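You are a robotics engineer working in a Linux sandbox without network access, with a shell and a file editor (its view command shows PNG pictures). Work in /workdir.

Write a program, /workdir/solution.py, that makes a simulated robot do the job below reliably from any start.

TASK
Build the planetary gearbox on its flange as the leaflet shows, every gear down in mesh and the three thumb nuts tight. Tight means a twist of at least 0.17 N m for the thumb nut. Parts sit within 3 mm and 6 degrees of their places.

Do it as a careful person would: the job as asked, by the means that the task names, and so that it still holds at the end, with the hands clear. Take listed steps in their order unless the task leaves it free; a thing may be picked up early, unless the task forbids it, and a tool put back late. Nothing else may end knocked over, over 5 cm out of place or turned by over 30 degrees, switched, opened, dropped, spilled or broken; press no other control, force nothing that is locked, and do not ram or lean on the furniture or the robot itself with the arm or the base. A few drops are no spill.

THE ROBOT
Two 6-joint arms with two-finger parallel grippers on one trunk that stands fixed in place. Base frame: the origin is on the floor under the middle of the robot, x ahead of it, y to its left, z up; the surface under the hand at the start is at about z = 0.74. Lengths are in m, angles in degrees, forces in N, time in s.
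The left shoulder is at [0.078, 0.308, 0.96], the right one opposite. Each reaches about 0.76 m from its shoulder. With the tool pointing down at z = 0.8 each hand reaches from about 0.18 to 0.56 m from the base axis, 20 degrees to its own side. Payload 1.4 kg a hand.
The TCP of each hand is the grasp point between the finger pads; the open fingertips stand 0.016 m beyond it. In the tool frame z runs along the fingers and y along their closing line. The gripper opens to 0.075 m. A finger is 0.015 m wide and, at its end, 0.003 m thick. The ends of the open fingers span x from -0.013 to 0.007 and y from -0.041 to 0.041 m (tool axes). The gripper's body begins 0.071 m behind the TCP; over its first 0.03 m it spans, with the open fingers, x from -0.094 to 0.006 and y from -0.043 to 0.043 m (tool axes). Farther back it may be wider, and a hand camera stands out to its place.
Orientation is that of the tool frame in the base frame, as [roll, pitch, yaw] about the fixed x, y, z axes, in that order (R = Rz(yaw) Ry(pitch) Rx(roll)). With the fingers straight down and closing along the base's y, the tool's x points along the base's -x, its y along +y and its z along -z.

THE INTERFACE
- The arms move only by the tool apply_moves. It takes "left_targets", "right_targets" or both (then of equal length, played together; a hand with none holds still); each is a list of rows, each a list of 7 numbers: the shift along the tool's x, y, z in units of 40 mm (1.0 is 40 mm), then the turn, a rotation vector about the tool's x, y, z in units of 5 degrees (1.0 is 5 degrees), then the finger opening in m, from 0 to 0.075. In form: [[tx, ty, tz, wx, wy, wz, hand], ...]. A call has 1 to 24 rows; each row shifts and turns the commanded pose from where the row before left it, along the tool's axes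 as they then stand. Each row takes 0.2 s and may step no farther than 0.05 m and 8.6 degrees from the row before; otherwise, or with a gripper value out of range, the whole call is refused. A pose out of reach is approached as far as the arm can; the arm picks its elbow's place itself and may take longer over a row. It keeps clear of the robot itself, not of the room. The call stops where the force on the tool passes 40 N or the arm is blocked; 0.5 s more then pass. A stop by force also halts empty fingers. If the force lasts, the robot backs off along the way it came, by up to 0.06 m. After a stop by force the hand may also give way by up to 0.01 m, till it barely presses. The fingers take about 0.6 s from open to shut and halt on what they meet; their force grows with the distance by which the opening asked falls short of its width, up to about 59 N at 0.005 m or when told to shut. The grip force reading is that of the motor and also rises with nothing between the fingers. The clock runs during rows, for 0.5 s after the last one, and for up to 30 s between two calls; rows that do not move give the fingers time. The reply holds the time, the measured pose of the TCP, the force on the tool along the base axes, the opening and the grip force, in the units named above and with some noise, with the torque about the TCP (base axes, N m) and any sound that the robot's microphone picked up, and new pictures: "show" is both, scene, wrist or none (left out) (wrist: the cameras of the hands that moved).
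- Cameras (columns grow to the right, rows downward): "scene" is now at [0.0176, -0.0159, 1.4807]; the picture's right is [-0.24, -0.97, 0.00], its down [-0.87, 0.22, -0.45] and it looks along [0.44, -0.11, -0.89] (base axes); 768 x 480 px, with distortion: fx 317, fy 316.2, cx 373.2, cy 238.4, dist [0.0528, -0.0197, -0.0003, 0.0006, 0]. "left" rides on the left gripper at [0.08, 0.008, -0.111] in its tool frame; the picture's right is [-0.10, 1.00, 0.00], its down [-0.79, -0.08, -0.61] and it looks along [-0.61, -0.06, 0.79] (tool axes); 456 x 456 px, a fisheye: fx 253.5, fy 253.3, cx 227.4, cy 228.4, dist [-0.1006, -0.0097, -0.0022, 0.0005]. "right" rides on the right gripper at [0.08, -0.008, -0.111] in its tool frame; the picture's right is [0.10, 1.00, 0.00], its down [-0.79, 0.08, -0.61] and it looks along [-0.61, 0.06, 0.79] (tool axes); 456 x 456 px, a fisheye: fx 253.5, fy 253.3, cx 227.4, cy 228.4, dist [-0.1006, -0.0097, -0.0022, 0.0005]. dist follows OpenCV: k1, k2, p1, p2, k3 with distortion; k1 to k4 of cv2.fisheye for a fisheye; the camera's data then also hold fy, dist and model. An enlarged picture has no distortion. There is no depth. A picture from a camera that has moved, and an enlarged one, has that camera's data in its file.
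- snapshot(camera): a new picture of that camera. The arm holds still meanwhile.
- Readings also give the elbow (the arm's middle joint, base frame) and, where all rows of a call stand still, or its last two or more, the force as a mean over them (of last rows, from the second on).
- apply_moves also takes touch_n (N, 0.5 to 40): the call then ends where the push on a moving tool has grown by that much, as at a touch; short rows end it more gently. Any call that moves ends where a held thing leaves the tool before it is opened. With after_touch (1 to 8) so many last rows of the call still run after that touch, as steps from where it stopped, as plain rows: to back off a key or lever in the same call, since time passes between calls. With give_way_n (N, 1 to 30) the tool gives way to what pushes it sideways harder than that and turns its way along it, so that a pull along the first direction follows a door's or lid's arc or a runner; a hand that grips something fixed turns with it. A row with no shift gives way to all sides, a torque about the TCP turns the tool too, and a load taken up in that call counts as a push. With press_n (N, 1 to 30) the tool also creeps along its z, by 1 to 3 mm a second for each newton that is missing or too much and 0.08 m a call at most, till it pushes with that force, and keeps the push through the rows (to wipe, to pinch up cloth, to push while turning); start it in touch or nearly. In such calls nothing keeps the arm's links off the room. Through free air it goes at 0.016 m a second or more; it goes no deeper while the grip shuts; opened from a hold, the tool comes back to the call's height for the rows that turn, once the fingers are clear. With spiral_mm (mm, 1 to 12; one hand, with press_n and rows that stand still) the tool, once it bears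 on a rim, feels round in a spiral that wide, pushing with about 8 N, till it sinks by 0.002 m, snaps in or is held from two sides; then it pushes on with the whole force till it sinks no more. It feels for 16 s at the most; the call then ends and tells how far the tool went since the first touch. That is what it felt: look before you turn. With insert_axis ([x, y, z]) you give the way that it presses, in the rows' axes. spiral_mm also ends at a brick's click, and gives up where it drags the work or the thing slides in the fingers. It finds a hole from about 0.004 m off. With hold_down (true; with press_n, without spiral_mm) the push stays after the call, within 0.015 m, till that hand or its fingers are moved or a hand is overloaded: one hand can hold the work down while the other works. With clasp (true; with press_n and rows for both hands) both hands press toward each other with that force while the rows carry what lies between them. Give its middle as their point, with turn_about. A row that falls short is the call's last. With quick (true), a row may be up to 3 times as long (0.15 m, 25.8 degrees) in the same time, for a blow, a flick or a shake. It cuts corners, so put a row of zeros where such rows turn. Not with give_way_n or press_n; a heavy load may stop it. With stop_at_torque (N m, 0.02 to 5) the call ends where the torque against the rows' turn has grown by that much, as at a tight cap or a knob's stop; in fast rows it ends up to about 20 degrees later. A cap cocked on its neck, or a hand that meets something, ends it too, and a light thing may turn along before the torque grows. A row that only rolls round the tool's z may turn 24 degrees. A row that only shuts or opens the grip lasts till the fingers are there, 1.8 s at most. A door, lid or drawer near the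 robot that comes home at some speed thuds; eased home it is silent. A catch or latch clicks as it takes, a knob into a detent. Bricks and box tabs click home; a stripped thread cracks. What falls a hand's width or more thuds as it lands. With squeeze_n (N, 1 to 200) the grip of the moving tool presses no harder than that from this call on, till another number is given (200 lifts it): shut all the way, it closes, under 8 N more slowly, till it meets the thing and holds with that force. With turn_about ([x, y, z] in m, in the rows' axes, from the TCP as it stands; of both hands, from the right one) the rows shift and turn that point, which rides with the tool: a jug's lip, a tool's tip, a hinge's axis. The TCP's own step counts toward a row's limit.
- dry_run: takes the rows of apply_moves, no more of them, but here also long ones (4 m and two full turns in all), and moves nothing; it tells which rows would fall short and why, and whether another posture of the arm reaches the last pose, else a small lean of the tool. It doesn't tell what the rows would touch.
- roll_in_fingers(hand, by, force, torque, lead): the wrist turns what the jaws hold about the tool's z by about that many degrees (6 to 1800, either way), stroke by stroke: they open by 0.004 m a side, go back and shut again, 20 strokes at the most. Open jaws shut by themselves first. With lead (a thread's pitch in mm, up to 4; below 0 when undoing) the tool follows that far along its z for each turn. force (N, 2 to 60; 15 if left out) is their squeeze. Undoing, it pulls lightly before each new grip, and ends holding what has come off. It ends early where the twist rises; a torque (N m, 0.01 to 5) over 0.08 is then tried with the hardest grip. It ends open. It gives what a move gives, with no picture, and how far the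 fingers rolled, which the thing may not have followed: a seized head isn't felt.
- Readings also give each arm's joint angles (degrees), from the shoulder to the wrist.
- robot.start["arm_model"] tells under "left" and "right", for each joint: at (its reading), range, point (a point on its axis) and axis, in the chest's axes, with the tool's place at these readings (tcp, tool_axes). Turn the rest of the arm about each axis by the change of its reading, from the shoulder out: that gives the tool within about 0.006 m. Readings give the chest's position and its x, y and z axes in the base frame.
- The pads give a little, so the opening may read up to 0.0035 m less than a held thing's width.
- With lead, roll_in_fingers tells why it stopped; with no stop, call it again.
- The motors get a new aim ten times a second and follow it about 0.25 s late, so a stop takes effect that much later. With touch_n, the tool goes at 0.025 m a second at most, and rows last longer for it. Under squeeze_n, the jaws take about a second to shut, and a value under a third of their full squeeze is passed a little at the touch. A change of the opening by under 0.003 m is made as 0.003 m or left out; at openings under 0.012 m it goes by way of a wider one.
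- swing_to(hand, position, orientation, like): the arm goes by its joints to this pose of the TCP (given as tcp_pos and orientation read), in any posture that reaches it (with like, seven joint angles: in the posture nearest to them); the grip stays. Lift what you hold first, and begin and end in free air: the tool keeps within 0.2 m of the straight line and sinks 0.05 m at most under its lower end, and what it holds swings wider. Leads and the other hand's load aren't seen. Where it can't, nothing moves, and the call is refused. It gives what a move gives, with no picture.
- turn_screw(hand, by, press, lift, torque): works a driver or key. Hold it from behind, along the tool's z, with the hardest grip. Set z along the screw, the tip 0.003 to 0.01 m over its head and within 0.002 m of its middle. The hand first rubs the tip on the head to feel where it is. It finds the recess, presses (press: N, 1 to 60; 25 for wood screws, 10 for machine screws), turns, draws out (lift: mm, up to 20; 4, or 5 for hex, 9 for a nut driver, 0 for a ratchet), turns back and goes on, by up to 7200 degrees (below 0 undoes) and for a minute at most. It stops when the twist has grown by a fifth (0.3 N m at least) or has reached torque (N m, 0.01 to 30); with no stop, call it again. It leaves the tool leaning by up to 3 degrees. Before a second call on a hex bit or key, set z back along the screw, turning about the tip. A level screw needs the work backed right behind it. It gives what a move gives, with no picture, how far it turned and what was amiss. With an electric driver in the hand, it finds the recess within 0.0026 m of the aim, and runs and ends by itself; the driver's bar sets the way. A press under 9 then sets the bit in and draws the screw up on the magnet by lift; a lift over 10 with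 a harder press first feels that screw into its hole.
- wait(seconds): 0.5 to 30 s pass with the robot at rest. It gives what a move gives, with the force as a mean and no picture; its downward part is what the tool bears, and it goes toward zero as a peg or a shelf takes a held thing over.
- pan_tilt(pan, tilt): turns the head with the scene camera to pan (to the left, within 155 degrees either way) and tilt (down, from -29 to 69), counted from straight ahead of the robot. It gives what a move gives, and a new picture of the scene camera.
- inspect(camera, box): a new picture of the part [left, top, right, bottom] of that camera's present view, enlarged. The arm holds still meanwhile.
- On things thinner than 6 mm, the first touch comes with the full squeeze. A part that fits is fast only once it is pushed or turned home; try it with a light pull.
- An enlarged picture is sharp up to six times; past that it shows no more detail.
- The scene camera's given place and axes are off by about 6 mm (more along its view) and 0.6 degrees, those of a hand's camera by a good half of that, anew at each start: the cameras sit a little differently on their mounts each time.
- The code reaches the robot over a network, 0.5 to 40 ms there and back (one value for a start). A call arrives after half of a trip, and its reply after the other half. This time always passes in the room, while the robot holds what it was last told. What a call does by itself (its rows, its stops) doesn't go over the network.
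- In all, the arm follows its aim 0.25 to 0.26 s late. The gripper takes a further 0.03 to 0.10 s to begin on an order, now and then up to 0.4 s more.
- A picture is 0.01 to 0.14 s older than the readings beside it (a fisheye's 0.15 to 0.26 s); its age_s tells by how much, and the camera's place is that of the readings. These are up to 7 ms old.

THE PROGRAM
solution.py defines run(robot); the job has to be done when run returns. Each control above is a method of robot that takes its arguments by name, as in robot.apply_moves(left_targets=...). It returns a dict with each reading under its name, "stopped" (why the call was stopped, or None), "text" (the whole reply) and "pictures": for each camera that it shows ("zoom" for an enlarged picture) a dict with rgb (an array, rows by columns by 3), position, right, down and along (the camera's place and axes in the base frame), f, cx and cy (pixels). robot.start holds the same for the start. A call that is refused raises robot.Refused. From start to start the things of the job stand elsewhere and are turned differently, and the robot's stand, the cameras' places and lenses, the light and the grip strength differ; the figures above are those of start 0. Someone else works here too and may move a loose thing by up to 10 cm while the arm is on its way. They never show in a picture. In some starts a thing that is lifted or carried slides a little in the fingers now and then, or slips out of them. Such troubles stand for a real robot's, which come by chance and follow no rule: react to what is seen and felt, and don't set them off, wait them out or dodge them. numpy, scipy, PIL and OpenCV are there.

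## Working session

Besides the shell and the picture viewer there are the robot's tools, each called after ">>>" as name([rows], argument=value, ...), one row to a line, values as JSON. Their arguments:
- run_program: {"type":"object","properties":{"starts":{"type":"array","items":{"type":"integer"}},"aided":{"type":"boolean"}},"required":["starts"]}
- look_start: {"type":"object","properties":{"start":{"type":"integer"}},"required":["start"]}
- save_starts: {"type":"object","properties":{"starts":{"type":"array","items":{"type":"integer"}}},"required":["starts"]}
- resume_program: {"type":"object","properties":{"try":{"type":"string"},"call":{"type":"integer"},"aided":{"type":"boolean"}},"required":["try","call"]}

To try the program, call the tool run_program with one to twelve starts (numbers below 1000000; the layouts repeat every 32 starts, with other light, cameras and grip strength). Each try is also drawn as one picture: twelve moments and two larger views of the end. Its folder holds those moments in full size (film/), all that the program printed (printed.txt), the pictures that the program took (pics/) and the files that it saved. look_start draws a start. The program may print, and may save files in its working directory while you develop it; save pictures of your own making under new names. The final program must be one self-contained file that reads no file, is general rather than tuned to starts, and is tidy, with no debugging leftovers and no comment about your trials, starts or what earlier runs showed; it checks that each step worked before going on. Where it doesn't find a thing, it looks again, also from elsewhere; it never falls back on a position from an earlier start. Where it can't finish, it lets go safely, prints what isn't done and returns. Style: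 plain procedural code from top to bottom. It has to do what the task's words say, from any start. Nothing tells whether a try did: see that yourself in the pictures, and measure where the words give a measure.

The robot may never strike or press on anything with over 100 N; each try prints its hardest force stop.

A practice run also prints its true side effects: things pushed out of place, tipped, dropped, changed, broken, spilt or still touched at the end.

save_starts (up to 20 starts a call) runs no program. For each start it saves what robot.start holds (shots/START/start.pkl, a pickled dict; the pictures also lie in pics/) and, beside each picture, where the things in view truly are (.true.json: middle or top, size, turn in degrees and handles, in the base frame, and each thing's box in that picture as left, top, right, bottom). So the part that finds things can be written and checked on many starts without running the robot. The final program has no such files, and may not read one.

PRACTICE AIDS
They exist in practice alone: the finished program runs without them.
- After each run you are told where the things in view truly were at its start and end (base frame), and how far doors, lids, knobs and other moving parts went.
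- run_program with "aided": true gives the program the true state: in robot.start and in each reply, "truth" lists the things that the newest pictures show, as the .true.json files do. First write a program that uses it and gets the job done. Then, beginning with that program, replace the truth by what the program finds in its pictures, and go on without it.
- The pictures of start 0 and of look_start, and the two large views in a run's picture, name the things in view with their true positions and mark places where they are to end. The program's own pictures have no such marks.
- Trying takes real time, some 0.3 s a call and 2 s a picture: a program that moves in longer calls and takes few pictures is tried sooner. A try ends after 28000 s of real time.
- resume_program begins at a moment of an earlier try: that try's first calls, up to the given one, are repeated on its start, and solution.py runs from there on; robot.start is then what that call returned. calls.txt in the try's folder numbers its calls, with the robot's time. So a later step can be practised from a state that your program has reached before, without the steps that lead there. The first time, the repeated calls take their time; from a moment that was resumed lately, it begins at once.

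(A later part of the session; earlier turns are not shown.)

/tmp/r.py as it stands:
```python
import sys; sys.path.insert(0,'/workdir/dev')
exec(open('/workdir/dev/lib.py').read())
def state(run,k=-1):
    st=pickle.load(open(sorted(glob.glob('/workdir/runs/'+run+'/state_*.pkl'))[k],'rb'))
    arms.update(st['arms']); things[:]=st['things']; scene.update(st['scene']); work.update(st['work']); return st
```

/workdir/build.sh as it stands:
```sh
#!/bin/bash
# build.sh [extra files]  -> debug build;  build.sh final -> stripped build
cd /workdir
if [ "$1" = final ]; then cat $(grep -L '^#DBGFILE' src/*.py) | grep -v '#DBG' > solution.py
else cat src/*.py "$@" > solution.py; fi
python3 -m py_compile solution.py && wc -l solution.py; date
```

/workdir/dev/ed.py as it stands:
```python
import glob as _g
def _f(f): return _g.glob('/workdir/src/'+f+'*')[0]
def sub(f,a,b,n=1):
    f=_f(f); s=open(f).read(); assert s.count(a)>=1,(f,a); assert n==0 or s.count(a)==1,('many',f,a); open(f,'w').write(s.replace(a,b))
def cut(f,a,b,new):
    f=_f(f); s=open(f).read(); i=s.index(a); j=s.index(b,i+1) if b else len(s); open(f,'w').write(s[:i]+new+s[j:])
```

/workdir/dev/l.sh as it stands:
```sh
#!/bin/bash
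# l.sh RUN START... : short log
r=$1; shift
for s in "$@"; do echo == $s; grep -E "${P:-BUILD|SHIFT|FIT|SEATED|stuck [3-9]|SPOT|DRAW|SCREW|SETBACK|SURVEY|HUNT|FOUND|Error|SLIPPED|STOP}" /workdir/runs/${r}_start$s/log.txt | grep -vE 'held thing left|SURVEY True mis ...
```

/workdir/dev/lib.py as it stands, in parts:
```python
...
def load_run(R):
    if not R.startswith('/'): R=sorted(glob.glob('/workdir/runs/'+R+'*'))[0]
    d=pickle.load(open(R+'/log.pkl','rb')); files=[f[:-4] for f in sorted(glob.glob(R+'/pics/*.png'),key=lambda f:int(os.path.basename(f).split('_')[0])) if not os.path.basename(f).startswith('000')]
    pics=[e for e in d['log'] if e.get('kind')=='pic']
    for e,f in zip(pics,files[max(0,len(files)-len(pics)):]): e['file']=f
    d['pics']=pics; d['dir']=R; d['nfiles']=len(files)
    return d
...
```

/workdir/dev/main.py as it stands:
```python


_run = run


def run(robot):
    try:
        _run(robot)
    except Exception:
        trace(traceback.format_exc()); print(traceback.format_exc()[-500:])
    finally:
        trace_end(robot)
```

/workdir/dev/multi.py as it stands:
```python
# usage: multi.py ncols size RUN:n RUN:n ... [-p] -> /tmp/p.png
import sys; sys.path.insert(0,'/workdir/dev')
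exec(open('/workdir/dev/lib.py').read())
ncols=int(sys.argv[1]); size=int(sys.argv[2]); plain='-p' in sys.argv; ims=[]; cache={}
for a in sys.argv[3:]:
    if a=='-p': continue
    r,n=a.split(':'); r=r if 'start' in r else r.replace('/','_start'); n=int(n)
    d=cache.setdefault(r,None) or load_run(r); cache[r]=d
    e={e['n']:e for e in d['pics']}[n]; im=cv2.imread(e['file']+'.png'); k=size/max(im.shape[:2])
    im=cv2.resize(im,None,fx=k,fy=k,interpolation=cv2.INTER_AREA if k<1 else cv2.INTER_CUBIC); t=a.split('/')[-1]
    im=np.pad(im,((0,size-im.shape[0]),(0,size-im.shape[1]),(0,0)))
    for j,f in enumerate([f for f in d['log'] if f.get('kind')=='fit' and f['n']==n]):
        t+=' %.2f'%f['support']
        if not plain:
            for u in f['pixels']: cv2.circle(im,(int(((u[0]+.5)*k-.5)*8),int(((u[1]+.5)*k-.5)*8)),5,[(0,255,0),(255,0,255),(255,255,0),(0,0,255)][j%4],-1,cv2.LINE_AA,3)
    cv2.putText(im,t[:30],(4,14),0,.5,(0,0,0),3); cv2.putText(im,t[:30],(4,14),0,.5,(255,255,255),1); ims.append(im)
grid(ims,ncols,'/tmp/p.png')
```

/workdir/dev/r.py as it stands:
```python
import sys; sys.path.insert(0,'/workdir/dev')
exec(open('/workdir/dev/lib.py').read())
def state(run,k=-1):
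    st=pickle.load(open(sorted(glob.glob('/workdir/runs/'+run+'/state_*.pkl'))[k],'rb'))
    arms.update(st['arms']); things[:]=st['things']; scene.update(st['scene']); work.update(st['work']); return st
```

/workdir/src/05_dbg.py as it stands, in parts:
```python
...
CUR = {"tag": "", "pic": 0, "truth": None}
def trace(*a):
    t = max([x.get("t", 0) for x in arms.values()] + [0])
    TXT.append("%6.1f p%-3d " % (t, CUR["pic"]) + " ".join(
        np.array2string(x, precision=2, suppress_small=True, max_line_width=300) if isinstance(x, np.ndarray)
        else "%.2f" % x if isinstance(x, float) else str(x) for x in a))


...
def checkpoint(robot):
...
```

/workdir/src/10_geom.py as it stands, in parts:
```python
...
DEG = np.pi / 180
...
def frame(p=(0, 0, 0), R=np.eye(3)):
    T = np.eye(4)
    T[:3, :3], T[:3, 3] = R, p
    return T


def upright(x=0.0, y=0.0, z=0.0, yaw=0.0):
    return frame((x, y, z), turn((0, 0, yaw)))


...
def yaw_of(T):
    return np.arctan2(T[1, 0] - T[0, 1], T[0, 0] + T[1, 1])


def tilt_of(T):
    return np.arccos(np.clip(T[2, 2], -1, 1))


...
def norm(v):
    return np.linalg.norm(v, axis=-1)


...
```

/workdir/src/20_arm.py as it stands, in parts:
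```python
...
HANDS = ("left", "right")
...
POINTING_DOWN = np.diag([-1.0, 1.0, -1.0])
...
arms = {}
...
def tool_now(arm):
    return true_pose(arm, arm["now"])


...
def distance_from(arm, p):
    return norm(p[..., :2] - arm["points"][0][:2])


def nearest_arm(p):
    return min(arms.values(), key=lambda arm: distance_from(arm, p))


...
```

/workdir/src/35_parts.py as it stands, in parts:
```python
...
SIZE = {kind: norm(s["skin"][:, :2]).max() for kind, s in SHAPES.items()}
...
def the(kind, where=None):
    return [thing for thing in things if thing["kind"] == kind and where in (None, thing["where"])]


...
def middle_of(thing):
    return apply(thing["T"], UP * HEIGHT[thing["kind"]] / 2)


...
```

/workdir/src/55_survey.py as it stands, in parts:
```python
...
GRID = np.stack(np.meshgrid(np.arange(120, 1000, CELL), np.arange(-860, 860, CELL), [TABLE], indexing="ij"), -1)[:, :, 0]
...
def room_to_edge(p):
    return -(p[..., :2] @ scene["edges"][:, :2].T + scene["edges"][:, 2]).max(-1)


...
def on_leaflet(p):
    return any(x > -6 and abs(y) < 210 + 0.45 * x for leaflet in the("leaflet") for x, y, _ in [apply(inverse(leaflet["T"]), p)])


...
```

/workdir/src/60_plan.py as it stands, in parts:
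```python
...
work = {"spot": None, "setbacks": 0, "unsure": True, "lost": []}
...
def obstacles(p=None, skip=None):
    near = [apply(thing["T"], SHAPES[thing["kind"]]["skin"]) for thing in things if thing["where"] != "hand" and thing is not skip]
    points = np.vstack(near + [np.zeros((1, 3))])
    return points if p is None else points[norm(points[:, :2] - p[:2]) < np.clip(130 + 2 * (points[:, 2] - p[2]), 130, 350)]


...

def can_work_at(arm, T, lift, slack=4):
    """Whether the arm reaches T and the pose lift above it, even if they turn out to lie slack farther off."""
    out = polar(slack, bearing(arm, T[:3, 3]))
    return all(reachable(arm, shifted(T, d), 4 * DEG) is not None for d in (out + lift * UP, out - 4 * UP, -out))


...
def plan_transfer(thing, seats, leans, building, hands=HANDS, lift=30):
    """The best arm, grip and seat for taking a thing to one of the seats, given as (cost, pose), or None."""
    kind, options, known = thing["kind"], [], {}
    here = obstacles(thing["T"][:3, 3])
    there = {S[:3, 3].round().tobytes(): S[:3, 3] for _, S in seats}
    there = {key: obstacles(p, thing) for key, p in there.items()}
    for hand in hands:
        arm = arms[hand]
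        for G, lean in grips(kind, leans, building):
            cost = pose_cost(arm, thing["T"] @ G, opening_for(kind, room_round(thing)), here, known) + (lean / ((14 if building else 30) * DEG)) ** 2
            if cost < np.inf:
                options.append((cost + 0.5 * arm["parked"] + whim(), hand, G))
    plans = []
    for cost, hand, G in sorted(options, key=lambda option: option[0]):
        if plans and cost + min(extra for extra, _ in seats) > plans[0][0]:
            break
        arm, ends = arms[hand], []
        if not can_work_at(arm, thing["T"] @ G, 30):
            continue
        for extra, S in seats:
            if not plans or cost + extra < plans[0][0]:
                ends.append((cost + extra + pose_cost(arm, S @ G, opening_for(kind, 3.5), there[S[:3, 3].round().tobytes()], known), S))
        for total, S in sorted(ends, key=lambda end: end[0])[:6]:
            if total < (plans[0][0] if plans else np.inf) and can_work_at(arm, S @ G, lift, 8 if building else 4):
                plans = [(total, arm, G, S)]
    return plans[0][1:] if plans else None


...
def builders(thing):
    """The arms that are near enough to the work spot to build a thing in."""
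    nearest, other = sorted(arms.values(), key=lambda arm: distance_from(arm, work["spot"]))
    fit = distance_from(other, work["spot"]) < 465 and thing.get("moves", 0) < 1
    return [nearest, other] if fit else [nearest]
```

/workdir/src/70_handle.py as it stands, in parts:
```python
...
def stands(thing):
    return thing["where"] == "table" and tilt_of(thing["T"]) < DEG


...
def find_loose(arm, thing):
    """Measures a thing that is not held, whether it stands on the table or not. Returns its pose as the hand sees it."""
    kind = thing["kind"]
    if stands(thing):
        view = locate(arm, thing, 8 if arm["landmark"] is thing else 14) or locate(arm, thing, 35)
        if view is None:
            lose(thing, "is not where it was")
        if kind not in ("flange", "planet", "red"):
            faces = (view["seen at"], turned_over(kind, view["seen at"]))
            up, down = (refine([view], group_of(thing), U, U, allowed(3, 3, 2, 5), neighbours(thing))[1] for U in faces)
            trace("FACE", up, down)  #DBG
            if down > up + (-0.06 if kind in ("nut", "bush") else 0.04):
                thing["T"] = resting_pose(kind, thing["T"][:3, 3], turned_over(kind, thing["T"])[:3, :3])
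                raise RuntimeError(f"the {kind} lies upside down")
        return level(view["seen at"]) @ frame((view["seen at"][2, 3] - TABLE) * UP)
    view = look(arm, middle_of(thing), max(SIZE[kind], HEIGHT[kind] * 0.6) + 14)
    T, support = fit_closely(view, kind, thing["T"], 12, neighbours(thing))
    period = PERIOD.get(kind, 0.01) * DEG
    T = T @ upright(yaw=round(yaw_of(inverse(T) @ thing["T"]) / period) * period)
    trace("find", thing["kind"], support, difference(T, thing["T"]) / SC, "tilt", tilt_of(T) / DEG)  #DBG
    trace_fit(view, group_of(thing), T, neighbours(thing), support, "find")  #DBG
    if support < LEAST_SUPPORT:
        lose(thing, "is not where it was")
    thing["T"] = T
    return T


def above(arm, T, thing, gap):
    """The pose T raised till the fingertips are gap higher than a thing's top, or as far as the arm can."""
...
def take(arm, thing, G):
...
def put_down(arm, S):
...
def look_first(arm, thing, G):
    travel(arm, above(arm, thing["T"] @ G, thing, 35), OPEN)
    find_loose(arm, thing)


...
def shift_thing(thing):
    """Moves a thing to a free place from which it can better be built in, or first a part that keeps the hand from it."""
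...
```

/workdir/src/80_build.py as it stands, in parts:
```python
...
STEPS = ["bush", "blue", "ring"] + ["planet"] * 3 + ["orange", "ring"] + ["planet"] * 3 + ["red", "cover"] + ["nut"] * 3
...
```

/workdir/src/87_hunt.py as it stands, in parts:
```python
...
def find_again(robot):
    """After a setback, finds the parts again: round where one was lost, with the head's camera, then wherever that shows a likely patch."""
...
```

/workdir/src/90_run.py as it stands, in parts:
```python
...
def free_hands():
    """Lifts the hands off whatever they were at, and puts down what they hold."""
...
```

```bash
cd /workdir && python3 - <<'E'
exec(open('/workdir/dev/ed.py').read())
sub('60','''known) + (lean / ((14 if building else 30) * DEG)) ** 2
''','''known) + lean_cost(lean, building)
''')
sub('60','''def can_work_at(''','''def lean_cost(lean, building):
    return (lean / ((14 if building else 30) * DEG)) ** 2 + (max(0, lean - 42 * DEG) / (7 * DEG)) ** 2


def can_work_at(''')
E
cat > dev/far.py <<'E'


FAR = dict(n=0)
ORDER = ["nut", "planet", "bush", "ring", "nut", "blue", "planet", "orange", "red", "cover"]


def do_next_piece(robot):
    if max(a["t"] for a in arms.values()) > 750:
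        raise KeyError("time limit")
    if work["unsure"]:
        free_hands()
        find_again(robot)
        work["unsure"] = False
    checkpoint(robot)
    if work["spot"] is None:
        work["spot"] = the("flange")[0]["T"][:3, 3].copy()
        builders.__globals__["builders"] = lambda thing: list(arms.values())
        FAR["rng"] = np.random.default_rng(int(abs(robot.start["right_tcp_pos"][0]) * 1e4))
        FAR["n"] = int(FAR["rng"].integers(10))
    rng = FAR["rng"]
    far = [t for t in things if t["kind"] in STEPS and t.get("far")]
    if far:
        shift_thing(far[0])
        far[0]["far"] = distance_from(nearest_arm(middle_of(far[0])), middle_of(far[0])) > 600
        trace("RESULT", far[0]["kind"], far[0]["far"])
        work["setbacks"] = 0
        return
    FAR["n"] += 1
    kind = ORDER[FAR["n"] % 10]
    thing = the(kind)[rng.integers(len(the(kind)))]
    if not stands(thing):
        return
    P = GRID[::5, ::5].reshape(-1, 3)
    for r in range(730, 640, -6):
        Q = P[(abs(np.min([distance_from(arm, P) for arm in arms.values()], 0) - r) < 3) & (room_to_edge(P) > 50)]
        pts = obstacles(None, thing)
        Q = [p for p in Q if not on_leaflet(p + [70, 0, 0]) and norm((pts - p)[:, :2]).min() > SIZE[kind] + 20]
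        seats = [(0, upright(*p, yaw + yaw_of(thing["T"]))) for p in Q[::2] for yaw in np.arange(0, 360, 30) * DEG]
        plan = seats and plan_transfer(thing, seats, (47, 51, 54), False, HANDS)
        if plan:
            break
    else:
        return
    arm, G, S = plan
    trace("SHIFT out", kind, r, arm["hand"], S[:2, 3], "lean", tilt_of(G @ frame(R=POINTING_DOWN)) / DEG)
    look_first(arm, thing, G)
    take(arm, thing, G)
    thing["far"] = True
    put_down(arm, S)
    trace("SHIFT is out", [(t["name"][:8], int(min(norm(np.array(t["centre"][:2]) * 1000 - (60, y)) for y in (300, -300))), t["tilt"]) for t in CUR["truth"] or [] if norm(np.array(t["centre"][:2]) * 1000 - S[:2, 3]) < 40])
    work["unsure"] = True


print = lambda *a: trace("PRINT", *a)
E
./build.sh dev/far.py dev/main.py
```

```text
2638 solution.py
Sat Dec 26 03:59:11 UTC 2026
```

>>> run_program(starts=[35,44,47,52], aided=true)

```text
start 35: the program ran to its end; ended at 769 s after 492 calls; force stops 0; side effects: none; picture: runs/030_start35/film.png
truly, at the start (base frame, m): gearbox flange middle [0.465, 0.041, 0.791], turned 86.0 degrees; bronze bush middle [0.551, 0.349, 0.749], turned -115.0 degrees; blue output carrier middle [0.399, 0.176, 0.763], turned 135.0 degrees; orange sun carrier middle [0.389, -0.371, 0.76], turned -57.0 degrees; ring gear middle [0.558, 0.24, 0.753], turned -72.0 degrees; planet gear middle [0.323, 0.32, 0.749], turned 19.0 degrees; planet gear middle [0.45, 0.491, 0.749], turned -170.0 degrees; planet gear middle [0.3, 0.37, 0.749], turned 83.0 degrees; ring gear middle [0.464, -0.142, 0.753], turned 96.0 degrees; planet gear middle [0.422, -0.24, 0.749], turned -58.0 degrees; planet gear middle [0.368, -0.11, 0.749], turned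 -172.0 degrees; planet gear middle [0.565, -0.227, 0.749], turned 113.0 degrees; red sun gear middle [0.289, 0.189, 0.764], turned 1.0 degrees; gearbox cover middle [0.309, 0.058, 0.753], turned -74.0 degrees; thumb nut middle [0.622, -0.044, 0.746], turned 171.0 degrees; thumb nut middle [0.299, -0.134, 0.746], turned -57.0 degrees
truly, at the end (base frame, m): gearbox flange middle [0.465, 0.041, 0.791], turned 86.0 degrees; bronze bush middle [0.551, 0.349, 0.749], turned -115.0 degrees; blue output carrier middle [0.464, -0.448, 0.763], turned 105.0 degrees; orange sun carrier middle [0.441, -0.351, 0.763], turned -85.0 degrees; ring gear middle [0.558, 0.24, 0.753], turned -72.0 degrees; planet gear middle [0.323, 0.32, 0.749], turned 19.0 degrees; planet gear middle [0.45, 0.491, 0.749], turned -170.0 degrees; planet gear middle [0.3, 0.37, 0.749], turned 83.0 degrees; ring gear middle [0.464, -0.142, 0.753], turned 96.0 degrees; planet gear middle [0.674, -0.56, 0.749], turned -106.0 degrees; planet gear middle [0.368, -0.11, 0.749], turned -172.0 degrees; planet gear middle [0.563, -0.227, 0.749], turned 114.0 degrees; red sun gear middle [0.422, -0.519, 0.764], turned -122.0 degrees; gearbox cover middle [0.309, 0.058, 0.753], turned -74.0 degrees; thumb nut middle [0.622, -0.044, 0.746], turned 171.0 degrees; thumb nut middle [0.299, -0.134, 0.746], turned -57.0 degrees

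start 44: the program ran to its end; ended at 770 s after 553 calls; force stops 0; side effects: none; picture: runs/030_start44/film.png
truly, at the start (base frame, m): gearbox flange middle [0.472, -0.008, 0.791], turned -92.0 degrees; bronze bush middle [0.557, 0.278, 0.749], turned 166.0 degrees; blue output carrier middle [0.342, 0.149, 0.763], turned 113.0 degrees; orange sun carrier middle [0.403, -0.198, 0.76], turned 41.0 degrees; ring gear middle [0.526, 0.163, 0.753], turned 18.0 degrees; planet gear middle [0.595, 0.066, 0.749], turned -19.0 degrees; planet gear middle [0.302, 0.294, 0.749], turned 78.0 degrees; planet gear middle [0.287, 0.222, 0.749], turned -180.0 degrees; ring gear middle [0.558, -0.161, 0.753], turned 81.0 degrees; planet gear middle [0.319, -0.29, 0.749], turned -6.0 degrees; planet gear middle [0.445, -0.465, 0.749], turned -107.0 degrees; planet gear middle [0.357, -0.068, 0.749], turned 106.0 degrees; red sun gear middle [0.408, 0.225, 0.764], turned -133.0 degrees; gearbox cover middle [0.329, 0.034, 0.753], turned 71.0 degrees; thumb nut middle [0.268, -0.12, 0.746], turned -71.0 degrees; thumb nut middle [0.513, -0.297, 0.746], turned -83.0 degrees
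truly, at the end (base frame, m): gearbox flange middle [0.472, -0.008, 0.791], turned -92.0 degrees; bronze bush middle [0.727, 0.477, 0.749], turned -163.0 degrees; blue output carrier middle [0.466, -0.383, 0.761], turned 16.0 degrees; orange sun carrier middle [0.445, -0.153, 0.76], turned 40.0 degrees; ring gear middle [0.526, 0.163, 0.753], turned 18.0 degrees; planet gear middle [0.595, 0.066, 0.749], turned -19.0 degrees; planet gear middle [0.302, 0.294, 0.749], turned 78.0 degrees; planet gear middle [0.726, -0.543, 0.749], turned 94.0 degrees; ring gear middle [0.558, -0.161, 0.753], turned 81.0 degrees; planet gear middle [0.319, -0.29, 0.749], turned -6.0 degrees; planet gear middle [0.445, -0.465, 0.749], turned -107.0 degrees; planet gear middle [0.772, -0.304, 0.749], turned 73.0 degrees; red sun gear middle [0.408, 0.225, 0.764], turned -133.0 degrees; gearbox cover middle [0.303, -0.012, 0.753], turned 69.0 degrees; thumb nut middle [0.268, -0.12, 0.746], turned -71.0 degrees; thumb nut middle [0.757, -0.425, 0.746], turned -142.0 degrees

start 47: the program ran to its end; ended at 842 s after 589 calls; force stops 0; side effects: none; picture: runs/030_start47/film.png
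truly, at the start (base frame, m): gearbox flange middle [0.496, 0.0, 0.791], turned -79.0 degrees; bronze bush middle [0.413, -0.163, 0.749], turned 116.0 degrees; blue output carrier middle [0.413, 0.168, 0.763], turned 55.0 degrees; orange sun carrier middle [0.363, -0.348, 0.76], turned -140.0 degrees; ring gear middle [0.553, 0.217, 0.753], turned 69.0 degrees; planet gear middle [0.367, 0.353, 0.749], turned -127.0 degrees; planet gear middle [0.513, 0.103, 0.749], turned -164.0 degrees; planet gear middle [0.502, 0.422, 0.749], turned -56.0 degrees; ring gear middle [0.695, -0.31, 0.753], turned -90.0 degrees; planet gear middle [0.368, -0.048, 0.749], turned -97.0 degrees; planet gear middle [0.447, -0.104, 0.749], turned 167.0 degrees; planet gear middle [0.279, -0.226, 0.749], turned -169.0 degrees; red sun gear middle [0.345, -0.216, 0.764], turned -154.0 degrees; gearbox cover middle [0.355, 0.04, 0.753], turned -86.0 degrees; thumb nut middle [0.476, -0.178, 0.746], turned 78.0 degrees; thumb nut middle [0.516, -0.302, 0.746], turned 30.0 degrees
truly, at the end (base frame, m): gearbox flange middle [0.496, 0.0, 0.791], turned -79.0 degrees; bronze bush middle [0.463, -0.446, 0.749], turned 57.0 degrees; blue output carrier middle [0.413, 0.168, 0.763], turned 55.0 degrees; orange sun carrier middle [0.363, -0.348, 0.76], turned -140.0 degrees; ring gear middle [0.553, 0.217, 0.753], turned 69.0 degrees; planet gear middle [0.367, 0.353, 0.749], turned -127.0 degrees; planet gear middle [0.513, 0.103, 0.749], turned -164.0 degrees; planet gear middle [0.466, 0.421, 0.749], turned -90.0 degrees; ring gear middle [0.695, -0.31, 0.753], turned -90.0 degrees; planet gear middle [0.368, -0.048, 0.749], turned -97.0 degrees; planet gear middle [0.447, -0.104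, 0.749], turned 167.0 degrees; planet gear middle [0.279, -0.226, 0.749], turned -169.0 degrees; red sun gear middle [0.345, -0.216, 0.764], turned -154.0 degrees; gearbox cover middle [0.355, 0.04, 0.753], turned -86.0 degrees; thumb nut middle [0.765, -0.421, 0.746], turned 78.0 degrees; thumb nut middle [0.746, -0.499, 0.746], turned 30.0 degrees

start 52: the program ran to its end; ended at 818 s after 566 calls; force stops 0; side effects: none; picture: runs/030_start52/film.png
truly, at the start (base frame, m): gearbox flange middle [0.494, -0.057, 0.791], turned 86.0 degrees; bronze bush middle [0.434, 0.292, 0.749], turned 91.0 degrees; blue output carrier middle [0.261, -0.047, 0.763], turned 95.0 degrees; orange sun carrier middle [0.391, -0.505, 0.76], turned 151.0 degrees; ring gear middle [0.315, 0.317, 0.753], turned 53.0 degrees; planet gear middle [0.455, 0.354, 0.749], turned -166.0 degrees; planet gear middle [0.398, 0.027, 0.749], turned 91.0 degrees; planet gear middle [0.331, 0.099, 0.749], turned 123.0 degrees; ring gear middle [0.459, 0.152, 0.753], turned -26.0 degrees; planet gear middle [0.265, -0.29, 0.749], turned -77.0 degrees; planet gear middle [0.433, -0.413, 0.749], turned -70.0 degrees; planet gear middle [0.641, -0.338, 0.749], turned -77.0 degrees; red sun gear middle [0.37, -0.377, 0.764], turned -65.0 degrees; gearbox cover middle [0.274, -0.187, 0.753], turned 34.0 degrees; thumb nut middle [0.488, -0.173, 0.746], turned -40.0 degrees; thumb nut middle [0.478, -0.265, 0.746], turned -140.0 degrees
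truly, at the end (base frame, m): gearbox flange middle [0.494, -0.057, 0.791], turned 86.0 degrees; bronze bush middle [0.36, -0.597, 0.749], turned -1.0 degrees; blue output carrier middle [0.446, 0.482, 0.763], turned -145.0 degrees; orange sun carrier middle [0.773, -0.493, 0.763], turned -176.0 degrees; ring gear middle [0.315, 0.317, 0.753], turned 53.0 degrees; planet gear middle [0.455, 0.354, 0.749], turned -166.0 degrees; planet gear middle [0.398, 0.027, 0.749], turned 91.0 degrees; planet gear middle [0.717, -0.569, 0.749], turned 0.0 degrees; ring gear middle [0.459, 0.152, 0.753], turned -26.0 degrees; planet gear middle [0.265, -0.29, 0.749], turned -77.0 degrees; planet gear middle [0.433, -0.413, 0.749], turned -70.0 degrees; planet gear middle [0.641, -0.338, 0.749], turned -77.0 degrees; red sun gear middle [0.475, -0.346, 0.764], turned -65.0 degrees; gearbox cover middle [0.274, -0.187, 0.753], turned 34.0 degrees; thumb nut middle [0.488, -0.173, 0.746], turned -40.0 degrees; thumb nut middle [0.478, -0.265, 0.746], turned -140.0 degrees
```

```bash
cd /workdir; P='SHIFT|SETBACK|RESULT|STOP|FOUND| grip ' W=150 dev/l.sh 030 35 44 47 52 | sed 's/tilt 0.00 to 0.00//; s/squeeze.*//; s/\[shift_thing, /[/' | awk '/SHIFT out/{skip=1} /grip/&&skip{skip=0;next} {print}'
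```

```text
== 35
 113 p23 SHIFT out ring 706 left [730 520] lean 54
 137 p24 SETBACK the ring lies upside down [look_first, find_loose]
 148 p31 SHIFT out nut 700 right [ 750 -200] lean 54
 207 p36 SHIFT is out []
 235 p44 SHIFT nut right [ 750 -199] to [ 484 -278] lean 54 
 254 p45 grip nut width 22 
 277 p48 RESULT nut False
 277 p48 SHIFT out blue 700 right [ 750 -200] lean 54
 339 p53 SHIFT is out [(blue out, 695, 0)]
 366 p61 SHIFT blue right [ 751 -201] to [ 456 -446] lean 54 
 375 p62 grip blue width 56 
 398 p65 RESULT blue False
 398 p65 SHIFT out planet 694 right [ 720 -510] lean 54
 445 p70 SHIFT is out [(planet g, 698, 0)]
 466 p79 SETBACK the planet is not where it was [look_first, find_loose, lose]
 485 p87 SHIFT out orange 700 right [ 750 -200] lean 54
 551 p92 SHIFT is out [(orange s, 699, 0)]
 579 p100 SHIFT orange right [ 752 -202] to [ 437 -336] lean 60 tilt 0.00 to 40
 593 p101 grip orange width 56 
 618 p104 SETBACK the orange is not where it was [put_down, find_loose, lose]
 649 p112 SHIFT out red 694 right [ 730 -470] lean 54
 711 p117 SHIFT is out [(red sun , 692, 0)]
 733 p125 SHIFT red right [ 730 -473] to [ 414 -516] lean 54 
 745 p126 grip red width 8.90 
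 769 p129 RESULT red False
== 44
 112 p23 SHIFT out planet 712 right [ 770 -300] lean 54
 163 p28 SHIFT is out [(planet g, 712, 0)]
 176 p35 SHIFT out bush 706 left [740 480] lean 54
 223 p40 SHIFT is out [(bronze b, 693, 0)]
 245 p48 SHIFT bush left [739 481] to [470 394] lean 54 
 262 p49 grip bush width 36 
 269 p49 SETBACK the bush slipped out of the fingers [take, check_hold, check_grip, lose]
 278 p51 FOUND bush table [736 478 740] tilt 0.53
 286 p65 SHIFT out ring 718 right [ 770 -400] lean 54
 308 p67 SETBACK the ring lies upside down [take, close_on, find_loose]
 321 p74 SHIFT out nut 712 right [ 760 -420] lean 54
 373 p79 SHIFT is out [(thumb nu, 708, 0)]
 396 p87 SHIFT nut right [ 762 -423] to [ 470 -390] lean 54 
 403 p88 SETBACK the fingers landed on something by the nut [take, close_on]
 426 p96 SETBACK the nut cant be got at [lose]
 439 p98 FOUND nut table [ 762 -422 740] tilt 0.46
 447 p105 SHIFT out blue 712 right [ 730 -540] lean 54
 501 p110 SHIFT is out [(blue out, 710, 0)]
 522 p118 SHIFT blue right [ 731 -543] to [ 465 -362] lean 60 tilt 0.00 to 40
 536 p119 grip blue width 56 
 558 p122 RESULT blue False
 558 p122 SHIFT out planet 712 right [ 730 -540] lean 54
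 620 p127 SHIFT is out [(planet g, 708, 0)]
 631 p134 SETBACK the planet cant be got at [lose]
 644 p136 FOUND planet table [ 730 -540 738] tilt 0.45
 651 p143 SHIFT out orange 706 right [ 760 -230] lean 54
 707 p148 SHIFT is out [(orange s, 701, 0)]
 731 p155 STOP fell short [-0.15 2.99 -3.98 0.27 -0.49 -0.64] [ 4.68 71 41 12 83 -3.19]
 733 p156 SHIFT orange right [ 764 -233] to [ 442 -152] lean 54 
 745 p157 grip orange width 56 
 769 p160 RESULT orange False
== 47
 112 p23 SHIFT out nut 712 right [ 760 -420] lean 54
 159 p28 SHIFT is out [(thumb nu, 715, 0)]
 171 p42 SETBACK the nut cant be got at [lose]
 188 p44 FOUND nut table [ 761 -423 740] tilt 0.80
 196 p65 SHIFT out planet 694 left [700 560] lean 54
 249 p70 SHIFT is out [(planet g, 691, 0)]
 376 p103 SHIFT planet left [699 560] to [456 422] lean 54 
 389 p104 grip planet width 24 
 413 p107 RESULT planet False
 413 p107 SHIFT out bush 712 right [ 740 -500] lean 54
 468 p112 SHIFT is out [(bronze b, 708, 0)]
 496 p135 FOUND nut table [ 762 -422 740] tilt 0.82
 501 p136 SHIFT bush right [ 739 -502 ] to [ 456 -446] lean 54 
 508 p137 SETBACK the fingers landed on something by the bush [take, close_on]
 617 p170 SHIFT bush right [ 739 -501] to [ 456 -446] lean 54 
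 631 p171 grip bush width 36 
 654 p174 RESULT bush False
 654 p174 SHIFT out ring 718 right [ 730 -550] lean 54
 663 p175 SETBACK the ring lies upside down [look_first, find_loose]
 775 p207 SHIFT out nut 712 right [ 740 -500] lean 54
 841 p212 SHIFT is out [(thumb nu, 714, 0)]
== 52
 114 p23 SHIFT out nut 706 right [ 710 -570] lean 54
 130 p25 SETBACK the nut is not where it was [look_first, find_loose, lose]
 141 p27 FOUND nut table [ 497 -314 739] tilt 0.26
 148 p34 SHIFT out planet 706 right [ 710 -570] lean 54
 207 p39 SHIFT is out [(planet g, 705, 0)]
 229 p47 SETBACK the planet cant be got at [lose]
 242 p49 FOUND planet table [ 736 -607 746] tilt 32
 251 p56 SHIFT out bush 706 right [ 750 -440] lean 54
 313 p61 SHIFT is out [(bronze b, 704, 0)]
 336 p69 SHIFT bush right [ 749 -443] to [ 358 -600] lean 54 
 348 p70 grip bush width 36 
 372 p73 RESULT bush False
 372 p73 SHIFT out ring 712 right [ 750 -470] lean 54
 398 p75 SETBACK the ring lies upside down [take, close_on, find_loose]
 415 p82 SHIFT out nut 706 right [ 710 -570] lean 54
 473 p88 SETBACK the nut is not where it was [put_down, find_loose, lose]
 492 p103 SHIFT out blue 700 left [700 580] lean 54
 552 p108 SHIFT is out [(blue out, 700, 0)]
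 580 p130 SHIFT blue left [701 581] to [442 478] lean 54 
 589 p131 grip blue width 56 
 613 p134 RESULT blue False
 613 p134 SHIFT out orange 706 right [ 740 -490] lean 54
 666 p140 SETBACK the orange is not where it was [put_down, find_loose, lose]
 674 p142 FOUND orange table [ 758 -494 747 ] tilt 44
 692 p149 SHIFT out red 706 right [ 760 -380] lean 54
 750 p154 SHIFT is out [(red sun , 705, 0)]
 775 p175 STOP fell short [-0.1 -0.15 2.04 -2.99 -0.5 -0.46] [-6.29 75 32 18 88 -1.31]
 777 p176 SHIFT red right [ 760 -381] to [ 470 -348] lean 54 
 794 p177 grip red width 8.80 
 818 p180 RESULT red False
```

```bash
cd /workdir && for s in 35 44 47 52; do echo == $s; grep -E "locate|FACE|SHIFT|SETBACK|hold" runs/030_start$s/log.txt | grep -v flange | awk '/SHIFT is/{next} /SHIFT/{printf "\n%s %s %s:",$2,$4,$5} /locate/{printf " %s %s",$2,$7} /FACE/{printf "(%s)",$5} /hold/{printf " H%s",$6} /SETBACK/{printf " !"}' | sed 's/0\././g'; echo; done; echo; for f in runs/028*/log.txt; do grep -B3 FACE $f | awk '/locate/{k=$5} /FACE/{d=$5-$4; if(!(k in m)||d>m[k])m[k]=d} END{for(k in m) printf "%s %.2f ",k,m[k]; print ""}'; done
```

```text
== 35
 H[.84]
p23 out ring: p24 .73(.80) ! H[.85]
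p31 out nut: p32 .89(.58) p33 .90(.71) H.91 H.93 p36 .90(.57) H[.85] p44 .90(.60)
p44 nut right: p45 .91(.65) H.96 H.94 p48 .90(.58)
p48 out blue: p49 .77(.49) p50 .71(.44) H.76 H.79 p53 .76(.53) H[.84] p61 .80(.53)
p61 blue right: p62 .76(.52) H.78 H.81 p65 .76(.53)
p65 out planet: p66 .88 p67 .89 H.91 H.95 p70 .77 H[.85] p78 .26 p79 .33 ! H[.85]
p87 out orange: p88 .79(.46) p89 .77(.45) H.83 H.84 p92 .77(.48) H[.85] p100 .77(.46)
p100 orange right: p101 .71(.43) H.85 H.75 ! H[.85]
p112 out red: p113 .65 p114 .65 H.72 H.69 p117 .71 H[.84] p125 .72
p125 red right: p126 .68 H.71 H.71 p129 .71
== 44
 H[.8]
p23 out planet: p24 .82 p25 .90 H.95 H.97 p28 .78 H[.79]
p35 out bush: p36 .73(.52) p37 .81(.71) H.75 H.81 p40 .81(.54) H[.78] p48 .76(.55)
p48 bush left: p49 .85(.65) Hslipped ! H[.78]
p65 out ring: p66 .78(.76) p67 .77(.83) ! H[.82]
p74 out nut: p75 .87(.57) p76 .91(.56) H.91 H.91 p79 .91(.58) H[.76 p87 .88(.51)
p87 nut right: p88 .92(.63) ! H[.77 p96 .89(.56) ! H[.77
p105 out blue: p106 .87(.60) p107 .85(.57) H.88 H.87 p110 .82(.55) H[.82] p118 .79(.59)
p118 blue right: p119 .75(.56) H.89 H.83
p122 out planet: p123 .81 p124 .79 H.82 H.90 p127 .78 H[.83] ! H[.82]
p143 out orange: p144 .84(.45) p145 .82(.47) H.84 H.83 p148 .83(.48) H[.82] p156 .82(.47)
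p156 orange right: p157 .83(.50) H.88 H.85 p160 .85(.50)
== 47
 H[.84]
p23 out nut: p24 .81(.51) p25 .86(.71) H.76 H.84 p28 .90(.62) H[.78] ! H[.82]
p65 out planet: p66 .85 p67 .85 H.96 H.86 p70 .81 H[.84] p103 .82
p103 planet left: p104 .84 H.88 H.94 p107 .86
p107 out bush: p108 .75(.58) p109 .80(.64) H.71 H.73 p112 .74(.55) H[.77] p136 .72(.51)
p136 bush right: p137 .80(.62) ! H[.79] p170 .77(.54)
p170 bush right: p171 .80(.59) H.88 H.87 p174 .71(.57)
p174 out ring: p175 .73(.78) ! H[.86]
p207 out nut: p208 .88(.62) p209 .85(.62) H.91 H.85 p212 .93(.63)
== 52
 H[.76
p23 out nut: p24 .31 p25 .41 ! H[.77
p34 out planet: p35 .88 p36 .90 H.96 H.90 p39 .76 H[.77 p47 .77 ! H[.77]
p56 out bush: p57 .78(.56) p58 .83(.64) H.81 H.82 p61 .78(.60) H[.77] p69 .74(.57)
p69 bush right: p70 .82(.61) H.88 H.83 p73 .71(.54)
p73 out ring: p74 .76(.72) p75 .77(.82) ! H[.77]
p82 out nut: p83 .86(.60) p84 .91(.72) H.95 H.92 p87 .48 p88 .39 ! H[.78]
p103 out blue: p104 .83(.56) p105 .79(.55) H.84 H.82 p108 .82(.56) H[.83] p130 .84(.58)
p130 blue left: p131 .78(.56) H.84 H.88 p134 .88(.60)
p134 out orange: p135 .79(.49) p136 .78(.47) H.90 H.80 p139 .33 p140 .38 ! H[.84]
p149 out red: p150 .82 p151 .78 H.75 H.70 p154 .75 H[.82] p176 .73
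p176 red right: p177 .73 H.75 H.71 p180 .77

orange -0.29 nut -0.18 ring -0.06 bush -0.21 cover -0.19 blue -0.09 
orange -0.26 ring -0.06 bush -0.20 blue -0.07 
orange -0.26 nut -0.22 ring -0.04 bush -0.23 cover -0.22 
nut -0.28 ring -0.06 cover -0.22 
orange -0.28 nut -0.19 ring -0.06 bush -0.18 cover -0.20 blue -0.11 
orange -0.26 nut -0.14 ring -0.06 bush -0.23 cover -0.19 blue -0.09 
orange -0.25 nut -0.17 ring -0.03 bush -0.26 cover -0.22 blue -0.13 
orange -0.28 nut -0.16 ring -0.06 bush -0.24 cover -0.18 blue -0.13 
orange -0.24 nut -0.18 ring -0.06 bush -0.27 cover -0.21 blue -0.16 
orange -0.29 nut -0.18 ring -0.08 bush -0.20 cover -0.20 blue -0.16 
orange -0.26 nut -0.15 ring -0.10 bush -0.23 cover -0.21 blue -0.05 
orange -0.28 nut -0.25 bush -0.24 ring -0.04 cover -0.21 
```

```bash
cd /workdir && python3 dev/multi.py 4 400 030/35:24 030/44:67 030/47:175 030/52:75 030/35:78 030/35:79 030/44:49 030/52:87
```

```text
(no output)
```

View /tmp/p.png

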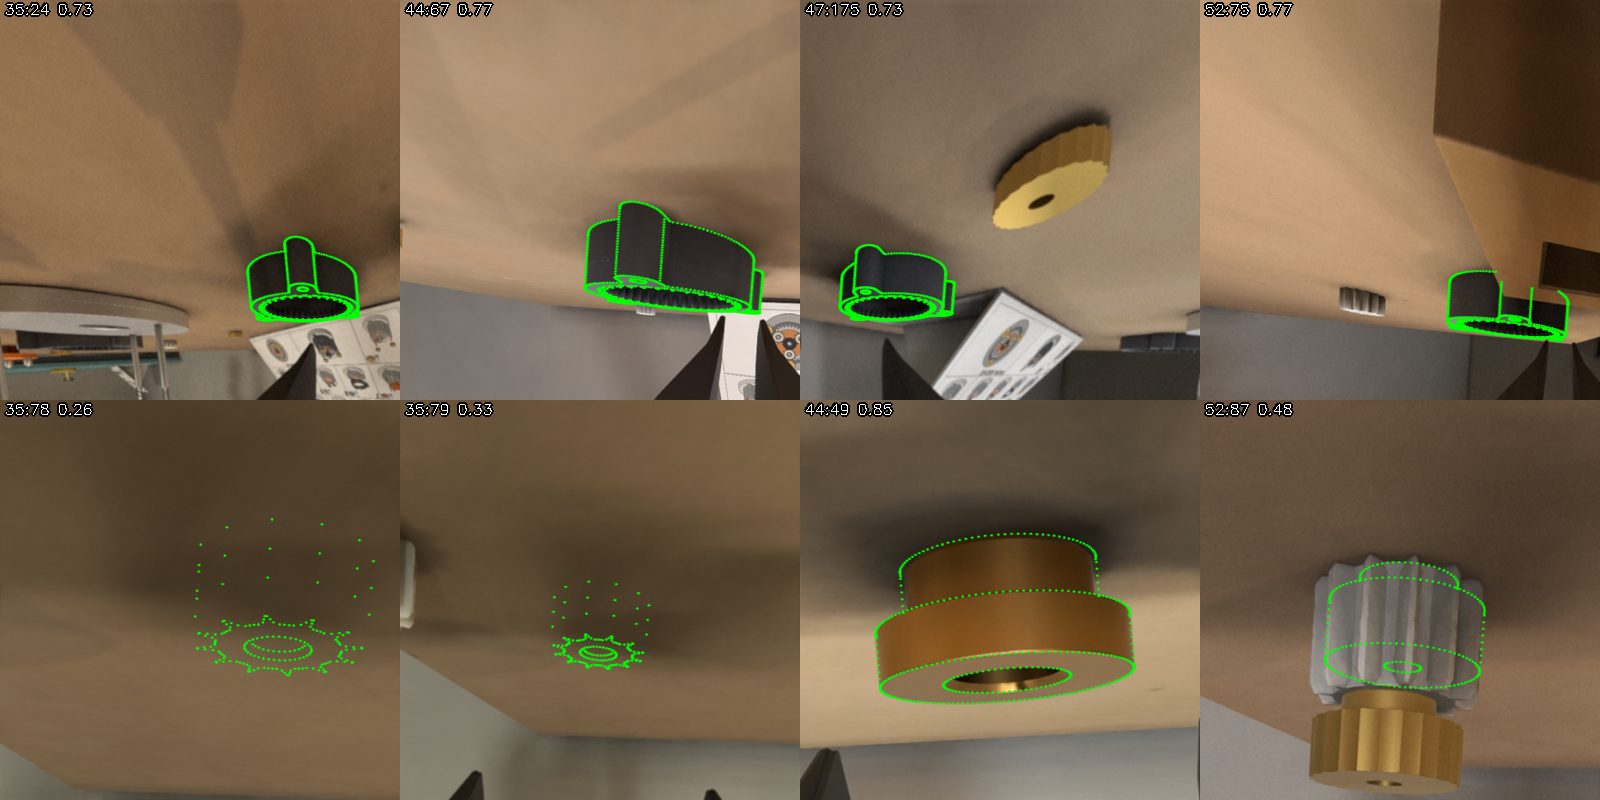

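```bash
cd /workdir && python3 - <<'E'
exec(open('/workdir/dev/ed.py').read())
sub('70','''        if kind not in ("flange", "planet", "red"):
''','''        # A ring's two faces can only be told apart from above.
        if kind not in ("flange", "planet", "red") and (kind != "ring" or tool_now(arm)[2, 2] < -np.cos(22 * DEG)):
''')
exec(open('/tmp/r.py').read())
for run,t0,t1 in (('030_start44',396,404),('030_start47',501,509),('030_start47',619,632)):
    d=load_run(run); print(run)
    print(''.join(l[:170].rstrip()+'\n' for l in open(d['dir']+'/log.txt') if l[:6].strip().replace('.','').isdigit() and t0<=float(l[:6])<=t1))
    for e in d['log']:
        if e.get('kind')=='move' and t0<e['t']<t1: print(e['t'],len(e['path']),'aim',e['path'][-1]/DEG,'q',e['q']/DEG,e['force'],e['moment'])
E
```

```text
030_start44
 396.8 p87  locate right nut sup 0.88 miss [ 0.34 -1.79 -1.14  0.01  0.21  0.  ] surprise 0.76 radius 14.00
 396.8 p87     left [-0.13 -0.22 -0.68 -0.    0.15 -0.02] T [ 762.1  -423.21] 0.01
 396.8 p87  FACE 0.90 0.51
 396.8 p87  SHIFT nut right [ 762.1  -423.21] to [ 470. -390.] lean 54.00 tilt 0.00 to 0.00
 398.0 p87     travel right (0, 0, 0, False) spare 2.00 [ 752.17 -422.34  773.8 ]
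 400.4 p88  locate right nut sup 0.92 miss [-0.05  0.49 -0.01 -0.03  0.12  0.  ] surprise 0.32 radius 8.00
 400.4 p88     left [-0.    0.25 -0.44 -0.02  0.2   0.02] T [ 762.09 -423.06] 0.01
 400.4 p88  FACE 0.93 0.63
 403.4 p88  PRINT Setback: the fingers landed on something by the nut
 403.4 p88  SETBACK the fingers landed on something by the nut ['run', 'do_next_piece', 'shift_thing', 'take', 'close_on']

396.8 2 aim [-10.14  76.56  36.59  10.92  87.63   0.3 ] q [-10.17  76.6   36.82  10.73  87.68   0.22] [-4.6  0.6  0.3] [-0.03 -0.06 -0.03]
399.5 5 aim [-10.8   81.33  34.83   7.64  88.62   0.24] q [-10.43  80.36  35.38   9.11  88.4    0.29] [-13.25   2.92   2.62] [0.04 0.09 0.03]
400.4 2 aim [-10.41  80.26  35.16   9.2   88.34   0.3 ] q [-10.34  80.28  35.4    9.11  88.34   0.23] [-9.4  2.2  0.5] [-0.01 -0.08  0.03]
402.5 7 aim [-10.41  83.34  36.37   5.98  87.32   0.24] q [-10.31  81.45  36.26   6.68  88.17   0.21] [0.45 0.2  2.89] [ 0.01  0.15 -0.06]
403.4 2 aim [-10.37  81.4   36.02   6.77  88.25   0.22] q [-10.31  81.37  35.37   6.8   88.3    0.24] [-10.6   2.2   2.5] [-0.02 -0.08 -0.03]
030_start47
 501.8 p136 locate right bush sup 0.72 miss [ 0.23 -1.49 -0.49  0.08  0.25  0.  ] surprise 0.82 radius 14.00
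 501.8 p136    left [-0.14 -0.15 -0.19  0.05  0.19 -0.01] T [ 739.49 -502.  ] 0.00
 501.8 p136 FACE 0.73 0.51
 501.8 p136 SHIFT bush right [ 739.49 -502.  ] to [ 456. -446.] lean 54.00 tilt 0.00 to 0.00
 503.0 p136    travel right (0, 0, 0, False) spare 2.00 [ 729.86 -499.42  778.6 ]
 505.4 p137 locate right bush sup 0.80 miss [ 0.49  0.43  0.   -0.05  0.01  0.  ] surprise 0.27 radius 8.00
 505.4 p137    left [ 0.11  0.26 -0.    0.    0.15  0.03] T [ 739.61 -501.86] -0.02
 505.4 p137 FACE 0.80 0.62
 508.6 p137 PRINT Setback: the fingers landed on something by the bush
 508.6 p137 SETBACK the fingers landed on something by the bush ['run', 'do_next_piece', 'shift_thing', 'take', 'close_on']

501.8 2 aim [-17.36  74.46  39.29   9.02  88.17   0.69] q [-17.27  74.48  39.88   8.8   88.22   0.62] [-6.9  2.5 -1.2] [-0.03 -0.09 -0.03]
504.5 5 aim [-17.22  79.05  37.63   4.72  88.27   0.75] q [-17.21  77.67  39.16   5.79  88.2    0.63] [-14.17   4.55   2.69] [0.05 0.11 0.01]
505.4 2 aim [-17.27  77.55  38.64   5.87  88.16   0.68] q [-17.21  77.86  38.55   5.99  88.2    0.62] [ 9.8 -2.6 -0.8] [-0.01  0.08  0.01]
507.7 8 aim [-17.16  81.29  38.05   3.09  88.3    0.77] q [-17.18  79.21  38.79   3.51  88.21   0.63] [-2.01  0.67  2.85] [0.03 0.1  0.01]
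508.6 2 aim [-17.25  79.19  38.24   3.63  88.17   0.68] q [-17.18  78.88  39.18   3.3   88.21   0.62] [-12.4   4.1   0.9] [-0.02 -0.03 -0.01]
030_start47
 620.6 p171 locate right bush sup 0.80 miss [-0.88 -0.27  0.29 -0.11 -0.01  0.  ] surprise 1.02 radius 8.00
 620.6 p171    left [-0.08 -0.24 -0.32 -0.04  0.14 -0.01] T [ 739.58 -501.85] 0.00
 620.6 p171 FACE 0.80 0.59
 629.9 p171    settled 4 [-2.03  0.5   1.63 -0.12  0.37  0.03]
 631.4 p171 grip bush width 36.70 squeeze 53.90 [ 1.82 -0.35 -1.79  0.14 -0.39  0.02]

619.7 5 aim [-17.15  79.83  39.22   5.26  89.14   0.13] q [-17.23  77.59  39.99   5.39  88.27   0.8 ] [ 1.58 -0.32  2.87] [0.09 0.1  0.05]
620.6 2 aim [-17.3   77.85  39.57   5.47  88.12   0.93] q [-17.22  77.3   40.39   5.21  88.21   0.91] [-11.    3.4   1.3] [-0.04 -0.05  0.02]
622.7 7 aim [-17.2   81.97  37.07   3.55  88.28   0.04] q [-17.25  80.68  37.57   3.69  88.12   0.74] [-15.35   5.27   3.64] [ 0.01 -0.06 -0.05]
623.6 2 aim [-17.31  80.9   37.29   3.86  88.07   0.86] q [-17.3   80.91  37.26   4.07  88.13   0.81] [ 6.  -1.4  0. ] [ 0.04  0.06 -0.02]
625.4 6 aim [-17.34  81.19  36.96   4.58  87.62   0.42] q [-17.27  80.91  37.57   4.08  87.68   0.22] [ 2.8 -0.9 -1.3] [-0.03 -0.05 -0.01]
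626.5 3 aim [-17.3   81.17  37.3    3.97  87.79   0.48] q [-17.23  80.8   38.2    3.62  87.71   0.52] [-6.   1.7  1. ] [-0.02 -0.05  0.01]
628.2 6 aim [-17.26  81.06  36.42   6.03  88.01   0.56] q [-17.19  80.88  37.47   4.89  88.22   0.53] [ 2.9 -1.4 -0.7] [-0.03  0.01 -0.01]
629.9 6 aim [-17.22  81.15  37.21   4.25  88.22   0.76] q [-17.19  80.95  37.36   4.3   88.18   0.84] [ 6.9 -1.8  0.1] [0.05 0.07 0.01]
631.4 5 aim [-17.23  81.22  37.06   4.46  88.14   0.89] q [-17.2   80.87  37.56   4.19  88.12   0.84] [ 1.13 -0.34  0.22] [ 0.02 -0.02 -0.03]
```

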